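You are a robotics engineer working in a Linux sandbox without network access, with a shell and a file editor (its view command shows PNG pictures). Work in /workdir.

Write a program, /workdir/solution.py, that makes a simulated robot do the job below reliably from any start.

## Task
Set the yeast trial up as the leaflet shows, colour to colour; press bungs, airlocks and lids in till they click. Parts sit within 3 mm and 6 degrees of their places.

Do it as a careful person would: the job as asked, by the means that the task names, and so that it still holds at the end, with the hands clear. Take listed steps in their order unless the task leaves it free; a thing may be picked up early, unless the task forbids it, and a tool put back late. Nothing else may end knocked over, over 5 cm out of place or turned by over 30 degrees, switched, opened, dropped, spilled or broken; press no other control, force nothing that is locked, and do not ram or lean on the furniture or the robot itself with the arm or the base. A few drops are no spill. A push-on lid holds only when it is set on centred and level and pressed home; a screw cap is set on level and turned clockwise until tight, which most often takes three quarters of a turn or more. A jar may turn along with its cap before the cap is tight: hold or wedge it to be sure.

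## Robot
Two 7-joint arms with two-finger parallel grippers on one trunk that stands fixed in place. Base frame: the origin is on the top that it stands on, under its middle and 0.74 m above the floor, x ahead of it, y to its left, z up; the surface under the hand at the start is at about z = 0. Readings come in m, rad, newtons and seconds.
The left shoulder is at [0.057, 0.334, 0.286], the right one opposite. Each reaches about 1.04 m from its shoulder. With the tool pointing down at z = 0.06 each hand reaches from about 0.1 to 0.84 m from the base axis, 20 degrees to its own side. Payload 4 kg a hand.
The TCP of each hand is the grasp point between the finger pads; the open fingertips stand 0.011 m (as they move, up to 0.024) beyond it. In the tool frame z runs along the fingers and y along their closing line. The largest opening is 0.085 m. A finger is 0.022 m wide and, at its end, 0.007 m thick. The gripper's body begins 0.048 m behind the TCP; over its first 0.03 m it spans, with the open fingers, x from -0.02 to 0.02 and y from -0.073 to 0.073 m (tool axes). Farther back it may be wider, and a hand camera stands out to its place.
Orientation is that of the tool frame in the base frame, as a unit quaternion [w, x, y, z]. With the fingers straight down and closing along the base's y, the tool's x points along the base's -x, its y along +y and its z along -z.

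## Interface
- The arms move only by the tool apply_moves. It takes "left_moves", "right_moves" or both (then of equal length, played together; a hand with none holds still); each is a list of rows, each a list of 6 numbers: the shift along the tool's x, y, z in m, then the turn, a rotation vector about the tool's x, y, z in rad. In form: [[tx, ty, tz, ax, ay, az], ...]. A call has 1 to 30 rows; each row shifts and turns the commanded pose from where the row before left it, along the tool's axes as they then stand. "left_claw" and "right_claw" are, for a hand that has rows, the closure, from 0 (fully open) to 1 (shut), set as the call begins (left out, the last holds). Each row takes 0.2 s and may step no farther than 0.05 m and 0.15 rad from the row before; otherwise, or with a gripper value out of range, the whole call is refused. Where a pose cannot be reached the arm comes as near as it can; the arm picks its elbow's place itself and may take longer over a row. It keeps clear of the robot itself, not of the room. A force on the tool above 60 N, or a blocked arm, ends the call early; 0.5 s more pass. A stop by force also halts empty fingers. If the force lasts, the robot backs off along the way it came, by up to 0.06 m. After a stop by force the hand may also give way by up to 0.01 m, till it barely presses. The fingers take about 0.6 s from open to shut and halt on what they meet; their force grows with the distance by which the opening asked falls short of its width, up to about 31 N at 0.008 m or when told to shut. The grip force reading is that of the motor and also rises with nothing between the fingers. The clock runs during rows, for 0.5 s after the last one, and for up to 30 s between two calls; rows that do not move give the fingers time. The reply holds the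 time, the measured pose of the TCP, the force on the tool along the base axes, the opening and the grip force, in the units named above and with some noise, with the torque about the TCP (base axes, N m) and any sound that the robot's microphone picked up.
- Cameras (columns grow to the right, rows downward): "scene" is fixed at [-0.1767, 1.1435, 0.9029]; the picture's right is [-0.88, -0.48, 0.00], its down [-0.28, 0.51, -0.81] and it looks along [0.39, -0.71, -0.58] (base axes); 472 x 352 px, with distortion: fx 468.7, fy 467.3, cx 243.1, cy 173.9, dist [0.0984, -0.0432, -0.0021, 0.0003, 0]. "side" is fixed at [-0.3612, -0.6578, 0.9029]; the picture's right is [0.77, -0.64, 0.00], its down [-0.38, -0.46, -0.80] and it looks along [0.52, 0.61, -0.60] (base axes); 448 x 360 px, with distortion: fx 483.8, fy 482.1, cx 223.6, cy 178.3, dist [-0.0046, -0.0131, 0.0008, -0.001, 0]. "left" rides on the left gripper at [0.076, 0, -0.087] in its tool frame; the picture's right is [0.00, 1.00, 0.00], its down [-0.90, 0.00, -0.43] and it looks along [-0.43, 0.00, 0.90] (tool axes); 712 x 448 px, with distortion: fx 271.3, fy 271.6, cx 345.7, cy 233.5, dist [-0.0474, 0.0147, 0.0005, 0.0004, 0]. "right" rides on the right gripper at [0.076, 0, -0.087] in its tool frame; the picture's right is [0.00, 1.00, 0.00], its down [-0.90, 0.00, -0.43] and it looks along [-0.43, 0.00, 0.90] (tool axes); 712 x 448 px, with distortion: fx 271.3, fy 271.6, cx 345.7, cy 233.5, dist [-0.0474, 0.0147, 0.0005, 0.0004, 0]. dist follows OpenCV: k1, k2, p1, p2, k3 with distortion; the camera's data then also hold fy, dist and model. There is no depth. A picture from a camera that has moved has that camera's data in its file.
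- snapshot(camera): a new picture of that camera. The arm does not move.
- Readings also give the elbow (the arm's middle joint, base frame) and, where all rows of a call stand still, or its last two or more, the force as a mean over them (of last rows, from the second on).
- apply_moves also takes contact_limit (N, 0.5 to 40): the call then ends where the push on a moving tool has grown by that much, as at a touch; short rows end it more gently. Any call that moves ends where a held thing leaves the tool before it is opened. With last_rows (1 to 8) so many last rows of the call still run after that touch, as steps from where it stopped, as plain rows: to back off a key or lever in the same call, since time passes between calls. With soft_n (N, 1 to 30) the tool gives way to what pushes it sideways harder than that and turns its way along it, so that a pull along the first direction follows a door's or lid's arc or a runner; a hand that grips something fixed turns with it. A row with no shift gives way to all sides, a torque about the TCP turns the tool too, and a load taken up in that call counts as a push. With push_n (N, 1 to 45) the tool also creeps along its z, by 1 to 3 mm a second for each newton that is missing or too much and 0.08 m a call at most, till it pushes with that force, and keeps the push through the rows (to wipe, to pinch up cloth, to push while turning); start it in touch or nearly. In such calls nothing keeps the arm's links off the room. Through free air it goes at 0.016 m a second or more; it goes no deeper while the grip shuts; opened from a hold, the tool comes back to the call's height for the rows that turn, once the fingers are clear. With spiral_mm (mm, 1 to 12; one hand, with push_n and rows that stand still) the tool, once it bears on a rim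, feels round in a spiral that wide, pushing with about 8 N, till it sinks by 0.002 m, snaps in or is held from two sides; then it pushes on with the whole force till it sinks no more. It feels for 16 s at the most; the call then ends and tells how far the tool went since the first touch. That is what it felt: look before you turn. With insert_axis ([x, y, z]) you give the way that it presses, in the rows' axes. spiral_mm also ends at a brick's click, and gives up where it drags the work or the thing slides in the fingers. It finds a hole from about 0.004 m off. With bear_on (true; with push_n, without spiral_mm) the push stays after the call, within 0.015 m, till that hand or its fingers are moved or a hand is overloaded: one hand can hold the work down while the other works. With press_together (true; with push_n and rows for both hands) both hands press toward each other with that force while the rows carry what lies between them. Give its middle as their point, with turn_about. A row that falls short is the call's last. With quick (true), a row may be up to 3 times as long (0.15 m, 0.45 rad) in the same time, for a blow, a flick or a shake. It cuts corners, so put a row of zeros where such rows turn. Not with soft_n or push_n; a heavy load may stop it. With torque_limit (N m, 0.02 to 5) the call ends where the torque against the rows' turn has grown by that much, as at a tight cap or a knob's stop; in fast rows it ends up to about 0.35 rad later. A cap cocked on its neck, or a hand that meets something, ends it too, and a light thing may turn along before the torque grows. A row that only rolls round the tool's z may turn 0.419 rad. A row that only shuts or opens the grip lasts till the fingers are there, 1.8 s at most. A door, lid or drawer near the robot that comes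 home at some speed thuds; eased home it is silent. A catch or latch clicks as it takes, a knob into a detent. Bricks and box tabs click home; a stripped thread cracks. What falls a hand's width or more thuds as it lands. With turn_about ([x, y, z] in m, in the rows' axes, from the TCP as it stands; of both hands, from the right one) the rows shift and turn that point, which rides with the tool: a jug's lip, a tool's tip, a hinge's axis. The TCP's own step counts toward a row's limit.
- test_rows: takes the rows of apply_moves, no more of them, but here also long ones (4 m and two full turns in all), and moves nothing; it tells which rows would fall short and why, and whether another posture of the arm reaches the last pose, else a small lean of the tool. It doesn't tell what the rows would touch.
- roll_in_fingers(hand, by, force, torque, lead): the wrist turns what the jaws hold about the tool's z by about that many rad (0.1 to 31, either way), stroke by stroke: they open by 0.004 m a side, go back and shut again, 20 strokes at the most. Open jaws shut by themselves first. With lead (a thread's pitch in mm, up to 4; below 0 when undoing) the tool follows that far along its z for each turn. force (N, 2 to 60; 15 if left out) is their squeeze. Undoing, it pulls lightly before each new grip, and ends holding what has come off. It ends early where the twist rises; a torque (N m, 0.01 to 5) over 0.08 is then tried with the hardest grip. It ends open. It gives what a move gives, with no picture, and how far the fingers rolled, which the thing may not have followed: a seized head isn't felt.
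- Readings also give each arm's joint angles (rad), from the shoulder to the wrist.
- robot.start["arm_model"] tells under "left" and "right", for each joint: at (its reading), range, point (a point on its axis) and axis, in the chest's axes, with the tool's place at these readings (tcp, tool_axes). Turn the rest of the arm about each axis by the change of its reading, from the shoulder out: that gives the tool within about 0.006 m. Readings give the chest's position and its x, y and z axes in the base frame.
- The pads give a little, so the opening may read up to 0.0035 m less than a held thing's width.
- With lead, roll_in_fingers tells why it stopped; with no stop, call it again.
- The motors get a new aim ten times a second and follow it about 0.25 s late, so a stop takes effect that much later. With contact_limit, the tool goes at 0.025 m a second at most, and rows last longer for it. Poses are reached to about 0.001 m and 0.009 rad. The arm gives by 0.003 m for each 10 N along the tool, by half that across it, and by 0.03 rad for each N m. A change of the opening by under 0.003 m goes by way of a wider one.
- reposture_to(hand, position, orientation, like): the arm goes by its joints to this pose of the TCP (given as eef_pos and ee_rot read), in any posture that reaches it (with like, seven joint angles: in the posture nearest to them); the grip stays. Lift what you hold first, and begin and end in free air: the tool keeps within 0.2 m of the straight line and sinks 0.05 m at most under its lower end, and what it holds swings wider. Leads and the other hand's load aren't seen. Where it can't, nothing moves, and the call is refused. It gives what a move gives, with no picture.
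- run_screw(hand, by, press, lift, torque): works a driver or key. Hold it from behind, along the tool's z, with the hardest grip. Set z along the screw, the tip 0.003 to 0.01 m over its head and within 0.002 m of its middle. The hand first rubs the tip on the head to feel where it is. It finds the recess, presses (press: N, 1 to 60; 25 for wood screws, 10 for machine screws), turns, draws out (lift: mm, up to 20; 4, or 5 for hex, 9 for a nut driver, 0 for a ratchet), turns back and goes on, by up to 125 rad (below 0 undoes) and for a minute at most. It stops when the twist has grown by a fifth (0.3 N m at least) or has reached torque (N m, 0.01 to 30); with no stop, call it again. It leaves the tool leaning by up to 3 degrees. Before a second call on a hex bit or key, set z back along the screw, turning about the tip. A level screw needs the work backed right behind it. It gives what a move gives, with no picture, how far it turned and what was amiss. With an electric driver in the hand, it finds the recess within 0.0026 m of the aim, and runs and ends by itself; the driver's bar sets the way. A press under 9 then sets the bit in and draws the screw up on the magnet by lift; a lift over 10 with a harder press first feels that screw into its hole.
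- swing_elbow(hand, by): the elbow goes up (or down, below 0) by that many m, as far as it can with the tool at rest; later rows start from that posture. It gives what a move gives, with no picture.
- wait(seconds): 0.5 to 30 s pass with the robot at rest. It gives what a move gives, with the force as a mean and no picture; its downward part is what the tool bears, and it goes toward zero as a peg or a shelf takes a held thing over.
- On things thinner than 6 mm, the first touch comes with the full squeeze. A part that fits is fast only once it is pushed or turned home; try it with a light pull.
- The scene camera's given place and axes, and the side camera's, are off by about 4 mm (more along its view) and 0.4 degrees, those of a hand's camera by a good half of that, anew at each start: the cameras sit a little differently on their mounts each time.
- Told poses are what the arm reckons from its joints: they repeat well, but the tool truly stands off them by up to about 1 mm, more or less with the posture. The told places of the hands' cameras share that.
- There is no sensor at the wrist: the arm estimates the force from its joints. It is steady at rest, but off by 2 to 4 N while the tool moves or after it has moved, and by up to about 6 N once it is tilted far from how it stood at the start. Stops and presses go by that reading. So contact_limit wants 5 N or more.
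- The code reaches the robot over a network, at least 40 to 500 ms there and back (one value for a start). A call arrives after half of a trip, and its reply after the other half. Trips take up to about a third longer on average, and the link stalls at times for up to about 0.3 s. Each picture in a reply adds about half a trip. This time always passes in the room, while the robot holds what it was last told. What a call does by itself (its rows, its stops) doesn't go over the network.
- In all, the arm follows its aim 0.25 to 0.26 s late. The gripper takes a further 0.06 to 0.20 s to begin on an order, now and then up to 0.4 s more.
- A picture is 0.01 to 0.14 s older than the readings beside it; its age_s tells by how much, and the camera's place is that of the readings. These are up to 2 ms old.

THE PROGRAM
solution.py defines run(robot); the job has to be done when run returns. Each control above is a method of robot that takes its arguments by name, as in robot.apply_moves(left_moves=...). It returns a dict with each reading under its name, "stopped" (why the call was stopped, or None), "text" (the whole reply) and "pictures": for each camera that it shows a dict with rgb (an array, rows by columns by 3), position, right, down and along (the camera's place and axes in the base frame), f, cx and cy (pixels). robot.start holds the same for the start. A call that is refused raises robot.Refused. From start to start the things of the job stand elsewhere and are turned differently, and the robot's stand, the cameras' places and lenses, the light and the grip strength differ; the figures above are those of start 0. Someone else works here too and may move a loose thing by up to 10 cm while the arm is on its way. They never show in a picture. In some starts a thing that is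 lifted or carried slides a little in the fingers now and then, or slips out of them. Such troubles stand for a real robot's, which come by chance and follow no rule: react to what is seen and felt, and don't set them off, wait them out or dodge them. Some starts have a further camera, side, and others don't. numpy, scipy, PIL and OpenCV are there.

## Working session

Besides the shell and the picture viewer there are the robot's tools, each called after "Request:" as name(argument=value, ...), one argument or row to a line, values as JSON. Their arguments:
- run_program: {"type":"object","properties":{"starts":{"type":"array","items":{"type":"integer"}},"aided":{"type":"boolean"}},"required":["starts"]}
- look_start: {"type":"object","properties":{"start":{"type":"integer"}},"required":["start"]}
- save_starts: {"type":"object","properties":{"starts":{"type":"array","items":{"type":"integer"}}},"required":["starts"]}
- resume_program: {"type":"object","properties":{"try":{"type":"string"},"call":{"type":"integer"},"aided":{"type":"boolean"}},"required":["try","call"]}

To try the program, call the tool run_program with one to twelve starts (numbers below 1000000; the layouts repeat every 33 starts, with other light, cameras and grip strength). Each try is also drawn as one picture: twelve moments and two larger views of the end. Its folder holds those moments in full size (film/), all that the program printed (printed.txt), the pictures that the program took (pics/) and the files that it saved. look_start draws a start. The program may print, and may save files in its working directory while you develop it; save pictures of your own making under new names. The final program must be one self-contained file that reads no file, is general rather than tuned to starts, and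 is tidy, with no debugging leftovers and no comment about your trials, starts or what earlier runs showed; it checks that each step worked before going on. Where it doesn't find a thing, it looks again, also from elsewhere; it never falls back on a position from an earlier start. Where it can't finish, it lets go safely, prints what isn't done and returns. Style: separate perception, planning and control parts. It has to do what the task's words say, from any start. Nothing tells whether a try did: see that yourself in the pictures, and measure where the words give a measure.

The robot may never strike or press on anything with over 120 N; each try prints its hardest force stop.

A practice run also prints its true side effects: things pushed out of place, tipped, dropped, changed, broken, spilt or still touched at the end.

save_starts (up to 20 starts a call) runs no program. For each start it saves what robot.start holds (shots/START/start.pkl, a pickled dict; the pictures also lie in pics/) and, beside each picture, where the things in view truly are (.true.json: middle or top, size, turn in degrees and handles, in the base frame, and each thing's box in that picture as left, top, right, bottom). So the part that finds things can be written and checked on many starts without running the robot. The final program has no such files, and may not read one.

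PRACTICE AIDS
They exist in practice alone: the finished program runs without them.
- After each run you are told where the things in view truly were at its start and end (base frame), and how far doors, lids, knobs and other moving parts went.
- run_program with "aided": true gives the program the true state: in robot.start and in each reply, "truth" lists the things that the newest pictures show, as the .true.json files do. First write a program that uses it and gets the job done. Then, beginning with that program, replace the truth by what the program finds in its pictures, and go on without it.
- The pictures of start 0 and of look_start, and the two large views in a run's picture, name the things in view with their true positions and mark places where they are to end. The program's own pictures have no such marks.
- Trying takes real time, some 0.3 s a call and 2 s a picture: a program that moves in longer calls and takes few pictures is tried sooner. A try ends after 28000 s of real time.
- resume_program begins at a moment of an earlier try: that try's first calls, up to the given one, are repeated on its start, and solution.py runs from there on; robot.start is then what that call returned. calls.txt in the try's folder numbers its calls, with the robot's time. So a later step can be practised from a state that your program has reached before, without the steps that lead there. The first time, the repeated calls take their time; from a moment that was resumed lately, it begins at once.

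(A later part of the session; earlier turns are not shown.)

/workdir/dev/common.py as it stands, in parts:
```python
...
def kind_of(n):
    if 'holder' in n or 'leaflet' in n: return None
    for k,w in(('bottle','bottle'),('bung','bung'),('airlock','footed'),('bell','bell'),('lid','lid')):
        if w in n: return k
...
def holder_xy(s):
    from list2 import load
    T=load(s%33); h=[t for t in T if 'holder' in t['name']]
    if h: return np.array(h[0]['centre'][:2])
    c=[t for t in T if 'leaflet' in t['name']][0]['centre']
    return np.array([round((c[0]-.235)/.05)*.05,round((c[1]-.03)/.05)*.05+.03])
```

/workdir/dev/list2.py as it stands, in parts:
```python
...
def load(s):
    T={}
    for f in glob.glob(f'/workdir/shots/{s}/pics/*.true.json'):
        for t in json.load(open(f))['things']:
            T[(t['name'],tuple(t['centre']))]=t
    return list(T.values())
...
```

```bash
cd /workdir; cat src/c1_kinematics.py src/d_control.py; cat dev/common.py dev/pt.py dev/t7.py dev/data.py dev/survey0.py
```

```text
# =============================================================================
# Planning
# =============================================================================


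def gripper_spheres(opening):
    """Spheres (x, y, z, radius) in the tool frame: of the fingers, and of the rest."""
    side, tip = opening / 2, fingertip_reach(opening)
    finger = [(x, side + y, tip, 0) for x in (-0.011, -0.004, 0.004, 0.011) for y in (0, 0.007)]
    finger += [(x, side + 0.013, tip - 0.007, 0) for x in (-0.011, 0, 0.011)]
    finger += [(x, side + 0.007, tip - back, 0.007)
               for x in (-0.005, 0.005) for back in (0.014, 0.025, 0.036)]
    finger += [(0, side + 0.016, tip - back, 0.016) for back in (0.053, 0.068)]
    body = [(0, y, z, 0.022) for y in (-0.054, -0.027, 0, 0.027, 0.054) for z in (-0.069, -0.09)]
    body += [(0, 0, -0.115, 0.042), (0, 0, -0.15, 0.046), (0, 0, -0.19, 0.05), (0, 0, -0.23, 0.05)]
    body += [(0.082, 0, -0.1, 0.026), (0.05, 0, -0.118, 0.022), (-0.037, 0, -0.1, 0.026),
             (0.05, -0.022, -0.175, 0.036), (0.05, 0.022, -0.175, 0.036)]
    finger = np.array(finger)
    return np.vstack([finger, finger * [1, -1, 1, 1]]), np.array(body)


class Arm:
    """Kinematics of one arm.  The methods work on whole batches of postures."""

    LINK_RADIUS = 0.06

    def __init__(self, start, hand):
        model = start["arm_model"][hand]
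        chest = np.array(start["chest axes"], float)
        origin = np.array(start["chest position"])
        self.zero = np.array(model["at"])
        self.low, self.high = np.array(model["range"]).T
        self.points = np.array(model["point"]) @ chest + origin
        self.axes = unit(np.array(model["axis"]) @ chest)
        tool_axes = np.array(model["tool_axes"]) @ chest
        self.tool = frame(np.array(model["tcp"]) @ chest + origin, tool_axes[2], tool_axes[0])
        self.skews = np.array([np.cross(np.eye(3), axis) for axis in self.axes])
        self.foot = self.points[0] * [1, 1, 0]
        self.rest = np.array([0, 0.35, 0, 1.5, 0, 1.3, 0])

    def forward(self, q):
        """Tool poses, and a point on each joint's axis with that axis."""
        change = np.atleast_2d(q) - self.zero
        sin, cos = np.sin(change)[..., None, None], np.cos(change)[..., None, None]
        turns = np.eye(3) + sin * self.skews + (1 - cos) * (self.skews @ self.skews)
        pose = np.tile(np.eye(4), (len(change), 1, 1))
        points, axes = np.empty((2, len(change), 7, 3))
        for i in range(7):
            points[:, i] = pose[:, :3, :3] @ self.points[i] + pose[:, :3, 3]
            axes[:, i] = pose[:, :3, :3] @ self.axes[i]
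            pose[:, :3, :3] = pose[:, :3, :3] @ turns[:, i]
            pose[:, :3, 3] = points[:, i] - pose[:, :3, :3] @ self.points[i]
        return pose @ self.tool, points, axes

    def solve(self, q, goals, rounds=6, any_roll=False):
        """Postures near q for these poses, by least joint motion, and which were reached."""
        q = np.array(np.broadcast_to(q, (len(goals), 7)))
        for i in range(rounds + 1):
            pose, points, axes = self.forward(q)
            if any_roll:
                turn = np.cross(pose[:, :3, 2], goals[:, :3, 2])
                turn = unit(turn) * angle_between(pose[:, :3, 2], goals[:, :3, 2])[:, None]
            else:
                turn = rotation_vector(goals[:, :3, :3] @ np.swapaxes(pose[:, :3, :3], 1, 2))
            error = np.hstack([goals[:, :3, 3] - pose[:, :3, 3], turn])
            if i == rounds or np.all(np.abs(error) < 2e-4):
                break
            rates = np.concatenate([np.cross(axes, pose[:, None, :3, 3] - points), axes], axis=2)
            square = np.swapaxes(rates, 1, 2) @ rates + 0.02 ** 2 * np.eye(6)
            step = (rates @ np.linalg.solve(square, error[..., None]))[..., 0]
            q += step * np.minimum(1, 0.4 / (np.abs(step).max(axis=1, keepdims=True) + 1e-9))
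            q[:, :6] = np.clip(q[:, :6], self.low[:6], self.high[:6])
        if any_roll:
            roll = np.arctan2(dot(np.cross(pose[:, :3, 0], goals[:, :3, 0]), axes[:, 6]),
                              dot(pose[:, :3, 0], goals[:, :3, 0]))
            q[:, 6] = (q[:, 6] + roll + np.pi) % (2 * np.pi) - np.pi
        return q, (norm(error) < 0.002) & (self.room(q) > 0.04)

    def posture(self, goals):
        """The elbow-up postures for these poses, and which were reached."""
        return self.solve(self.rest, goals, rounds=20, any_roll=True)

    def follow(self, q, poses):
        """The postures that one arm passes as it tracks the poses, or None where it can't."""
        postures = []
        for pose in poses:
            q, reached = self.solve(q, pose[None])
            if not reached[0]:
                return None
            postures.append(q[0])
        return np.array(postures)

    def room(self, q):
        """How far the nearest joint is from its limit; a stretched elbow counts as one."""
        return np.minimum(np.minimum(q - self.low, self.high - q).min(axis=-1), q[..., 3] - 0.25)

    def link_centres(self, points):
        """Centres of spheres along the upper arm, the forearm and the wrist."""
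        spans = ((1, 3, (0.45, 0.63, 0.82)), (3, 5, (0, 0.2, 0.4, 0.6, 0.8)), (5, 6, (0, 0.35)))
        return np.stack([points[:, a] + share * (points[:, b] - points[:, a])
                         for a, b, shares in spans for share in shares], axis=1)

    def column(self):
        return Solid.rod(self.foot, self.foot + 0.34 * Z, 0.052)

    def solids(self, q):
        """The arm with its hand, as an obstacle."""
        (pose,), (points,), _ = self.forward(q)
        tcp, along = pose[:3, 3], pose[:3, 2]
        links = [Solid.rod(points[a] - 0.05 * unit(points[b] - points[a]),
                           points[b] + 0.05 * unit(points[b] - points[a]), self.LINK_RADIUS)
                 for a, b in ((1, 3), (3, 5))]
        return links + [Solid.rod(points[5], tcp - 0.1 * along, self.LINK_RADIUS),
                        Solid.box(pose, (-0.06, -0.078, -0.21), (0.105, 0.078, -0.045)),
                        Solid.box(pose, (-0.02, -0.075, -0.05), (0.02, 0.075, 0.026))]


# =============================================================================
# Control
# =============================================================================


class Setback(Exception):
    """A step did not go as planned; the caller looks again and tries anew."""


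class Body:
    """The robot's controls in terms of poses in the base frame."""

    MAX_ROWS = 30

    def __init__(self, robot):
        self.robot = robot
        self.readings = robot.start
        self.aim = {hand: self.pose(hand) for hand in HANDS}
        self.sounds = []

    def pose(self, hand):
        w, *vector = self.readings[hand + "_ee_rot"]
        pose = frame(self.readings[hand + "_eef_pos"])
        pose[:3, :3] = rotation_matrix(2 * np.arctan2(norm(vector), w) * unit(vector))
        return pose

    def joints(self, hand):
        return np.array(self.readings[hand + "_joint angles"])

    def opening(self, hand):
        return self.readings[hand + "_gripper_width"]

    def force(self, hand):
        return np.array(self.readings[hand + "_wrist_force"])

    def picture(self, hand):
        return self.robot.snapshot(camera=hand)["pictures"][hand]

    def _take(self, reply):
        self.readings = reply
        for text in reply["text"].splitlines():
            if text.startswith("heard:"):
                self.sounds += [word.strip() for word in text[len("heard:"):].split(",")]

    def track(self, hand, poses, opening=None, touch=None):
        """Run through the poses, one row each.  Tells whether the last one was reached."""
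        options = {}
        if opening is not None:
            options[hand + "_claw"] = float(np.clip(1 - opening / FULL_OPENING, 0, 1))
        if touch is not None:
            options["contact_limit"] = touch
        for first in range(0, len(poses), self.MAX_ROWS):
            part = np.array([self.aim[hand], *poses[first:first + self.MAX_ROWS]])
            steps = invert(part[:-1]) @ part[1:]
            rows = np.hstack([steps[:, :3, 3], rotation_vector(steps[:, :3, :3])])
            self._take(self.robot.apply_moves(**{hand + "_moves": rows.tolist()}, **options))
            distance, angle = separation(self.pose(hand), part[-1])
            if self.readings["stopped"] or distance > 0.012 or angle > 0.06:
                self.aim[hand] = self.pose(hand)
                return False
            self.aim[hand] = part[-1]
        return True

    def move(self, hand, goal, step=0.04, opening=None, touch=None):
        return self.track(hand, line(self.aim[hand], goal, step), opening, touch)

    def shift(self, hand, by, step=0.04, touch=None):
        return self.move(hand, shifted(self.aim[hand], by), step, touch=touch)

    def correct(self, hand, goal, step=0.02, touch=None):
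        """Move by what separates the measured pose from the goal, which cancels sag."""
        return self.move(hand, goal @ invert(self.pose(hand)) @ self.aim[hand], step, touch=touch)

    def grip(self, hand, opening):
        self.track(hand, [self.aim[hand]], opening)
        return self.opening(hand)

    def reposture(self, hand, pose, q):
        turn = cv2.Rodrigues(pose[:3, :3])[0].ravel()
        quaternion = np.append(np.cos(norm(turn) / 2), np.sin(norm(turn) / 2) * unit(turn))
        try:
            self._take(self.robot.reposture_to(hand=hand, position=pose[:3, 3].tolist(),
                                               orientation=quaternion.tolist(), like=q.tolist()))
        except self.robot.Refused:
            return False
        arrived = not self.readings["stopped"] and separation(self.pose(hand), pose)[0] < 0.01
        self.aim[hand] = pose if arrived else self.pose(hand)
        return arrived


import sys,pickle,glob,json,time,os
sys.path.insert(0,'/workdir/dev')
import numpy as np,cv2
from mont import mont
np.set_printoptions(precision=4,suppress=True,linewidth=160)
def source(*pre):
    return ''.join(open(f).read() for f in sorted(glob.glob('/workdir/src/*.py'),key=lambda f:f.replace('_','0',1) if f.split('/')[-1][1]=='_' else f) if not pre or os.path.basename(f).startswith(pre))
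def kind_of(n):
    if 'holder' in n or 'leaflet' in n: return None
    for k,w in(('bottle','bottle'),('bung','bung'),('airlock','footed'),('bell','bell'),('lid','lid')):
        if w in n: return k
def colour_of(n): return next((c for c in('red','yellow','blue') if n.startswith(c)),None)
def true_axes(t):
    a=np.radians(t['yaw']+90); b=np.radians(t['tilt']); u=np.array([np.cos(a),np.sin(a),0])
    return [s*u*np.sin(b)+np.array([0,0,np.cos(b)]) for s in(1,-1)]
def holder_xy(s):
    from list2 import load
    T=load(s%33); h=[t for t in T if 'holder' in t['name']]
    if h: return np.array(h[0]['centre'][:2])
    c=[t for t in T if 'leaflet' in t['name']][0]['centre']
    return np.array([round((c[0]-.235)/.05)*.05,round((c[1]-.03)/.05)*.05+.03])
from common import *
from data import views as loadviews
def evaluate(G,parts,truth):
    "per true thing: position error mm, axis error deg"
    out=[];left=list(parts)
    for t in truth:
        k=kind_of(t['name'])
        if not k: continue
        c=[p for p in left if p.kind==k and p.colour==colour_of(t['name'])]
        if not c: out.append((t,None,None,None)); continue
        p=min(c,key=lambda p:np.linalg.norm(p.middle-t['centre'])); e=(p.middle-t['centre'])*1000
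        if k!='bell' or np.linalg.norm(e)<30: left.remove(p)
        out.append((t,p,e,np.degrees(min(G['angle_between'](p.axis,a) for a in true_axes(t)))))
    return out
def overlay(G,v,parts,k=2,box=None,extra=()):
    x0,y0,x1,y1=box or (0,0,712,448)
    im=cv2.resize((255*(v.rgb[y0:y1,x0:x1,::-1]/255.)**.75).astype(np.uint8),None,fx=k,fy=k,interpolation=cv2.INTER_CUBIC)
    for o,T in [(G['part_outline'](p.kind,p.colour),p.pose) for p in parts]+list(extra):
        P,m,ch=o(T,v)
        for u,w,c in zip((v.project(P)[0]-[x0,y0]+.5)*k-.5,(v.project(P+m*.001)[0]-[x0,y0]+.5)*k-.5,ch):
            col=[(0,255,0),(255,0,0),(0,255,255),(255,0,255),(255,255,255)][c]
            cv2.circle(im,tuple(np.round(u*16).astype(int).tolist()),14 if k>2.5 else 8,col,-1,cv2.LINE_AA,4)
    return im
from pt import *
exec(source('a','b','c1')); G=globals()
def build(d):
    A={h:Arm(d['start'],h) for h in HANDS}; V=[]
    for h in HANDS:
        L=[v for v in d['views'] if v['hand']==h]; M,sup=find_mount([v['pic'] for v in L]); W=[]
        for v in L:
            p=v['pic']; tool=frame(p['position'],p['along'],p['right'])@invert(CAMERA_MOUNT)
            if os.environ.get('TOOL'): tool[:3,3]=v['tool'][:3,3]
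            o=[x for x in HANDS if x!=h][0]
            W.append(View(p,tool@M,gripper_solids(tool,v['width'])+CAMERA_POST+[A[x].column() for x in HANDS]+A[o].solids(v['joints'][o])+A[h].solids(v['joints'][h])[:1]))
        w=wood_chroma(W)
        for v in W: v.classify(w)
        V+=W
    return V
if __name__=='__main__':
  for s in sys.argv[1:]:
    d=loadviews(f'010_start{s}'); t0=time.time(); V=build(d); t1=time.time(); B=find_bench(V); t2=time.time()
    print(s,'bench',(B.pose[:2,3]-holder_xy(int(s)))*1000,np.degrees(B.pose[1,0]).round(2))
    S=Search(V,B,[]); parts=[]
    for k in('bottle','airlock','lid','bung','bell'): parts+=S.find(k,COLOURS if k!='bell' else [None]*3)
    print('time',np.diff([t0,t1,t2,time.time()]))
    for t,p,e,a in evaluate(G,parts,d['views'][0]['truth']):
        print('  ',t['name'][:18].ljust(18),t['tilt'],*(('MISSED',) if p is None else (e.round(1),round(a,1),round(p.score,2),round(p.support,2))))
  cv2.imwrite('dev/a.png',mont([overlay(G,V[i],parts,1.35,(0,0,712,330),[(holes_outline(),B.pose)]) for i in(3,4,6,7,8,9)],2))
import pickle,glob,cv2,numpy as np
def views(run):
    d=pickle.load(open(glob.glob(f'/workdir/runs/{run}/survey.pkl')[0],'rb'))
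    for v in d['views']: v['pic']['rgb']=cv2.imdecode(v['pic']['rgb'],1)
    return d
import time,json,pickle
exec(open('/workdir/src/a_geometry.py').read()+open('/workdir/src/c1_kinematics.py').read()+open('/workdir/src/d_control.py').read())
np.set_printoptions(precision=3,suppress=True,linewidth=150)
def view_pose(eye,look,yaw):
    u=heading(np.array(yaw)); z=unit(np.array(look)-eye); z=unit(z+0.12*u)
    T=frame(eye,z,u); return shifted(T,-T[:3,:3]@CAMERA_IN_TOOL)
def run(robot):
    t0=time.time(); print('wall',t0)
    b=Body(robot); A={h:Arm(robot.start,h) for h in HANDS}; log=[]
    def go(h,T,rp=False):
        a=A[h]; (q,),(ok,)=a.posture(T[None]); q0=b.joints(h)
        if not ok: print('no ik',T[:3,3]); return False
        P=a.forward(np.linspace(q0,q,60))[0]; d,an=separation(P[:-1],P[1:]); n=int(np.ceil(max(d.max()/.045,an.max()/.14)*59))
        P=a.forward(np.linspace(q0,q,n+1)[1:])[0]; P[-1]=T
        Q=a.follow(q0,P); t=time.time()
        if Q is None or np.abs(Q[-1]-q).max()>.7:
            r=b.reposture(h,T,q); print('rp',r,q0,q,b.joints(h),round(time.time()-t,1),b.readings['text'][:0])
        else:
            r=b.track(h,P); print('rows',n,r,Q[-1]-q,b.joints(h)-Q[-1],round(time.time()-t,1))
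        if not r: print(b.readings['text'])
        return r
    def snap(h):
        r=robot.snapshot(camera=h); p=dict(r['pictures'][h]); p['rgb']=cv2.imencode('.png',p['rgb'])[1]
        log.append(dict(hand=h,pic=p,truth=r.get('truth'),tool=b.pose(h),joints={k:b.joints(k) for k in HANDS},width=b.opening(h)))
    park={h:frame([.36,s*.62,.36],-Z,heading(np.array(s*np.pi/2))) for h,s in(('left',1),('right',-1))}
    go('left',park['left'])
    for h,s,L in(('right',-1,[(.24,.12),(.42,.0),(.22,-.14),(.44,-.28),(.24,-.42),(.44,-.56),(.3,-.7)]),('left',1,[(.44,.72),(.26,.58),(.46,.45),(.24,.32),(.43,.18)])):
        for x,y in L:
            if go(h,view_pose([x,y,.39],[x,y,0],s*np.pi/2)): snap(h)
        if h=='right': go(h,park[h])
    pickle.dump(dict(views=log,start={k:v for k,v in robot.start.items() if k!='pictures'}),open('survey.pkl','wb'))
    print('wall end',time.time(),time.time()-t0,b.readings['time_s'])
```

```bash
cd /workdir; rm -f dev/[abc].png; time python3 dev/t7.py 0 3; ls runs; cat dev/list2.py dev/mont.py; ls shots/0 shots/0/pics
```

```text
0 bench [-0.8727  0.7524] 0.11
time [0.4465 0.1537 6.8165]
   red-labelled trial 90 [-2.2  0.7 -0.6] 6.4 0.75 0.4
   airlock bell       0 [-0.7  0.7 -1.2] 0.2 0.4 0.59
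   yellow-labelled tr 0 [-0.5  0.6 -3.8] 1.0 0.22 0.43
   airlock bell       0 [-0.9  0.7 -1.2] 0.7 0.42 0.58
   blue-labelled tria 0 [-0.9  1.2 -3.2] 0.3 0.83 0.43
   airlock bell       0 [ 0.9  0.7 -2.3] 0.5 0.7 0.9
   red bung           0 [-0.4  2.4  0.3] 1.1 0.86 0.5
   red-footed airlock 90 [-0.7  1.1 -0.9] 1.6 0.83 0.67
   red airlock lid    26 [-0.8  1.5 -4.7] 12.4 0.74 0.43
   yellow bung        0 [-0.3  0.7 -0.3] 2.1 0.97 0.65
   yellow-footed airl 0 [ 0.9  0.9 -2.1] 0.4 0.65 0.65
   yellow airlock lid 0 [-0.8  0.9 -0.5] 0.2 0.86 0.56
   blue bung          0 [-0.9  1.1 -0.3] 2.9 0.75 0.56
   blue-footed airloc 90 [-0.5  0.5 -0.4] 1.8 0.78 0.61
   blue airlock lid   32 [-0.1  0.9 -6.9] 27.6 0.42 0.35
3 bench [0.7239 1.7495] -0.12
time [0.4256 0.1454 7.3152]
   red-labelled trial 0 [ 0.2  1.3 -1.5] 0.2 0.7 0.46
   airlock bell       0 [-156.4  405.2  -20. ] 89.5 0.39 0.06
   yellow-labelled tr 90 MISSED
   airlock bell       0 [135.5 -81.9 -13.1] 1.1 0.7 0.75
   blue-labelled tria 0 [-0.   1.1 -2.1] 0.3 0.78 0.41
   airlock bell       0 [ 1.5  1.1 -1.1] 1.1 0.7 0.75
   red bung           0 [ 1.2  0.2 -0.3] 1.1 0.92 0.74
   red-footed airlock 0 [ 1.5  0.5 -1.3] 0.4 0.54 0.55
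   red airlock lid    0 [ 1.3  0.9 -0.9] 2.6 0.86 0.6
   yellow bung        0 [ 2.   0.9 -0.4] 2.6 0.96 0.61
   yellow-footed airl 90 [ 0.4  1.2 -1.1] 1.9 0.85 0.61
   yellow airlock lid 30 [ 0.9  1.7 -6.7] 25.0 0.7 0.4
   blue bung          0 [ 1.3  0.5 -0.4] 0.9 0.64 0.65
   blue-footed airloc 90 [ 0.4  1.4 -0.9] 1.9 0.79 0.66
   blue airlock lid   0 [ 0.   0.3 -2.8] 4.9 0.75 0.64
003_start0
004_start0
005_start6
006_start6
007_start6
008_start6
009_start6
010_start0
010_start1
010_start2
010_start3
import json,glob,pickle,collections
import numpy as np
def load(s):
    T={}
    for f in glob.glob(f'/workdir/shots/{s}/pics/*.true.json'):
        for t in json.load(open(f))['things']:
            T[(t['name'],tuple(t['centre']))]=t
    return list(T.values())
if __name__=='__main__':
  K=collections.defaultdict(list)
  for s in range(33):
    T=load(s)
    ref=[t for t in T if 'leaflet' in t['name'] or 'holder' in t['name']]
    print(s,[(t['name'][:6],t['centre'],t['yaw']) for t in ref])
    for t in T:
        for k in ('bottle','bung','footed','bell','lid'):
            if k in t['name'] and 'holder' not in t['name']: K[k].append((s,t,ref[0]))
  for k,v in K.items():
    print('=====',k)
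    c=collections.Counter((t['tilt'],t['centre'][2]) for s,t,r in v)
    print(sorted(c.items()))
    P=np.array([t['centre'] for s,t,r in v]); print(P.min(0),P.max(0))
import pickle,cv2,numpy as np,sys
def mont(ims,cols,w=None):
    if w: ims=[cv2.resize(i,(w,int(i.shape[0]*w/i.shape[1])),interpolation=cv2.INTER_AREA if w<i.shape[1] else cv2.INTER_CUBIC) for i in ims]
    H=max(i.shape[0] for i in ims);W=max(i.shape[1] for i in ims)
    rows=(len(ims)+cols-1)//cols
    o=np.zeros((rows*H,cols*W,3),np.uint8)
    for k,i in enumerate(ims):
        o[k//cols*H:k//cols*H+i.shape[0],k%cols*W:k%cols*W+i.shape[1]]=i
    return o
if __name__=='__main__':
    cam=sys.argv[1]; out=sys.argv[2]; cols=int(sys.argv[3])
    ims=[]
    for s in sys.argv[4:]:
        st=pickle.load(open(f'/workdir/shots/{s}/start.pkl','rb'))
        im=st['pictures'][cam]['rgb'][:,:,::-1].copy()
        cv2.putText(im,s,(5,20),0,0.7,(0,255,0),2)
        ims.append(im)
    cv2.imwrite(out,mont(ims,cols))
shots/0:
pics
start.pkl

shots/0/pics:
000_left.json
000_left.png
000_left.true.json
000_right.json
000_right.png
000_right.true.json
000_scene.json
000_scene.png
000_scene.true.json
000_side.json
000_side.png
000_side.true.json
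real	0m15.805s
user	0m15.832s
sys	0m0.184s
```

View /workdir/start0/pics/000_scene.png

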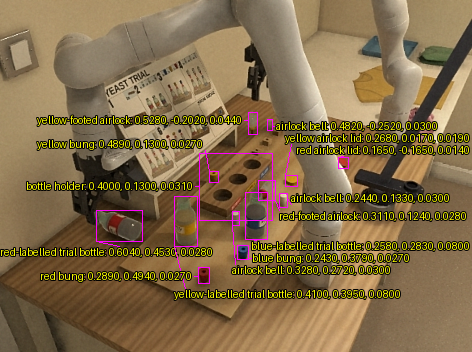

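View /workdir/dev/a.png

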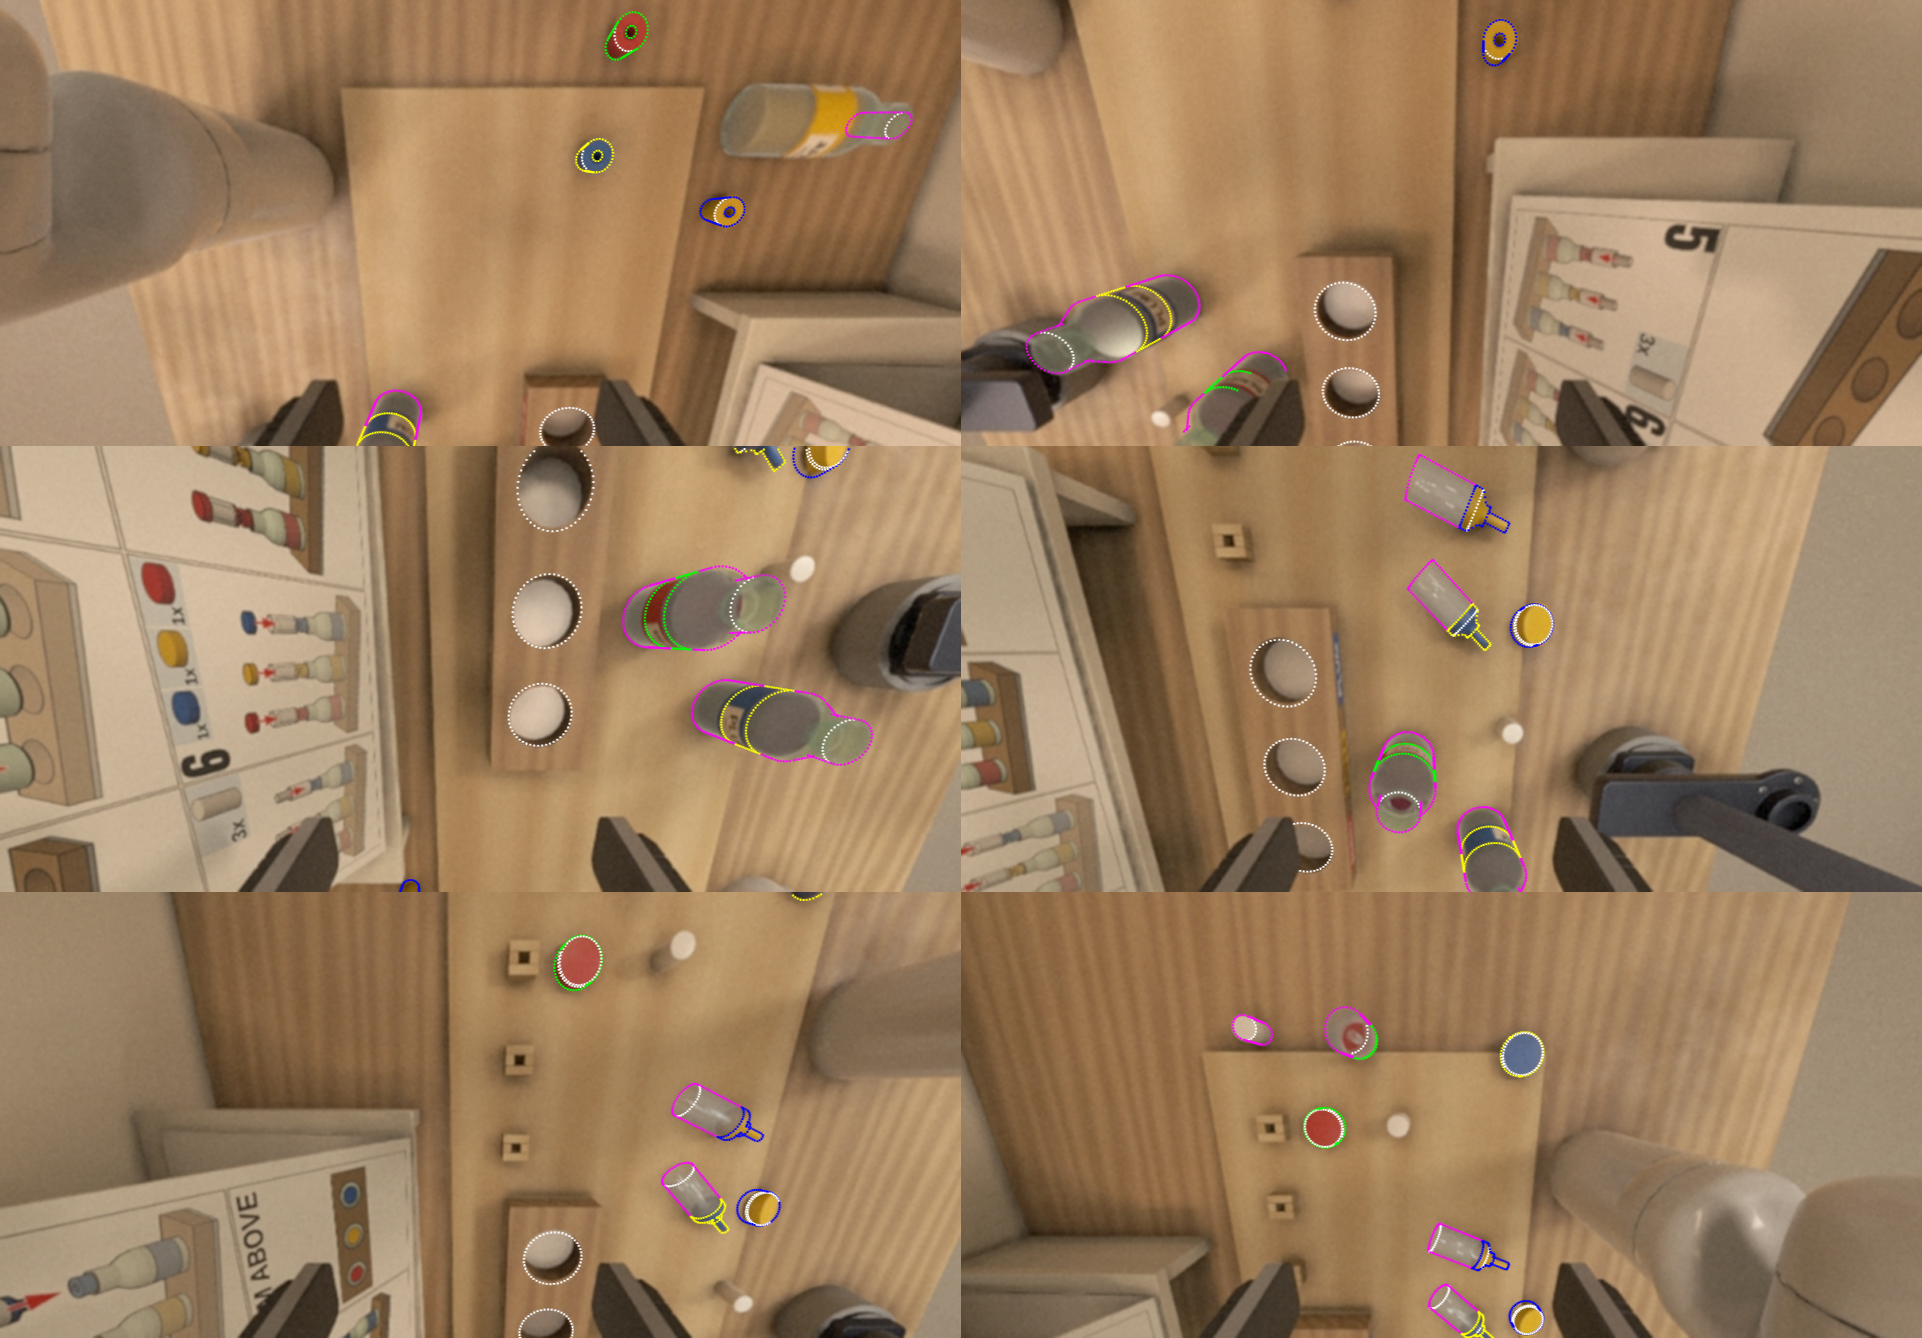

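```bash
cd /workdir; python3 - <<'E'
import sys; sys.path.insert(0,'dev')
from common import *
from list2 import load
import collections
K=collections.defaultdict(list)
for s in range(33):
    T=load(s); h=holder_xy(s); n=0
    for t in T:
        k=kind_of(t['name'])
        if k: K[k].append((s,t,np.array(t['centre'][:2])-h)); n+=1
    print(s,h,n,end=' | ')
print()
im=np.full((700,1300,3),255,np.uint8)
f=lambda x,y:(int(650-y*1000),int(350-x*1000))
for lo,hi in(((-.225,-.43),(.105,.43)),((-.046,-.145),(.046,.145)),((.121,-.237),(.33,.237)),((-.47,-.6),(.33,.6))): cv2.rectangle(im,f(*lo),f(*hi),(0,0,0),1)
for k,c in zip(K,[(255,0,0),(0,160,0),(0,0,255),(0,200,200),(200,0,200)]):
    print(k,c,sorted(collections.Counter((t['tilt'],t['centre'][2]) for s,t,p in K[k]).items()))
    for s,t,p in K[k]:
        cv2.circle(im,f(*p),6,c,-1 if t['tilt']<10 else 1)
        if t['tilt']>10 and k!='airlock': cv2.putText(im,str(s),(f(*p)[0]+7,f(*p)[1]),0,.4,c,1)
cv2.imwrite('dev/a.png',im)
print(K['bell'][0][1]); print([ (s,t) for s,t,p in K['bell'] if t['tilt']>10][:2])
E
```

```text
0 [0.4  0.13] 15 | 1 [ 0.35 -0.12] 15 | 2 [ 0.4  -0.17] 15 | 3 [ 0.35 -0.02] 15 | 4 [0.4  0.03] 15 | 5 [0.4  0.13] 15 | 6 [0.35 0.13] 15 | 7 [0.4  0.18] 15 | 8 [0.4  0.03] 15 | 9 [ 0.35 -0.02] 15 | 10 [0.4  0.08] 15 | 11 [ 0.4  -0.07] 15 | 12 [0.4  0.03] 15 | 13 [0.4  0.08] 15 | 14 [0.4  0.03] 15 | 15 [0.4  0.03] 15 | 16 [0.4  0.03] 15 | 17 [ 0.35 -0.12] 15 | 18 [0.4  0.03] 15 | 19 [0.4  0.03] 15 | 20 [0.4  0.18] 15 | 21 [0.35 0.08] 15 | 22 [0.4  0.03] 15 | 23 [0.4  0.18] 15 | 24 [0.4  0.08] 15 | 25 [0.35 0.13] 15 | 26 [0.35 0.18] 15 | 27 [0.4  0.13] 15 | 28 [0.35 0.08] 15 | 29 [0.35 0.03] 15 | 30 [0.35 0.13] 15 | 31 [0.4  0.08] 15 | 32 [0.35 0.18] 15 | 
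bottle (255, 0, 0) [((0, 0.068), 4), ((0, 0.08), 75), ((90, 0.028), 20)]
bell (0, 160, 0) [((0, 0.018), 18), ((0, 0.03), 76), ((89, 0.01), 5)]
bung (0, 0, 255) [((0, 0.015), 8), ((0, 0.027), 85), ((84, 0.012), 6)]
airlock (0, 200, 200) [((0, 0.044), 21), ((89, 0.028), 1), ((90, 0.016), 2), ((90, 0.027), 1), ((90, 0.028), 69), ((91, 0.028), 2), ((92, 0.028), 3)]
lid (200, 0, 200) [((0, 0.007), 8), ((0, 0.019), 76), ((20, 0.013), 1), ((24, 0.014), 1), ((26, 0.014), 1), ((28, 0.014), 1), ((28, 0.015), 1), ((29, 0.015), 2), ((30, 0.015), 2), ((31, 0.015), 1), ((32, 0.015), 2), ((34, 0.016), 1), ((36, 0.016), 1), ((37, 0.017), 1)]
{'name': 'airlock bell', 'centre': [0.328, 0.272, 0.03], 'size': [0.02, 0.02, 0.036], 'yaw': 174.0, 'tilt': 0, 'foot_top_z': [0.012, 0.048], 'box': [20, 89, 70, 109]}
[(20, {'name': 'airlock bell', 'centre': [0.528, -0.215, 0.01], 'size': [0.02, 0.02, 0.036], 'yaw': -85.0, 'tilt': 89, 'foot_top_z': [-0.004, 0.023]}), (21, {'name': 'airlock bell', 'centre': [0.382, -0.378, 0.01], 'size': [0.02, 0.02, 0.036], 'yaw': 0.0, 'tilt': 89, 'foot_top_z': [-0.004, 0.023]})]
```

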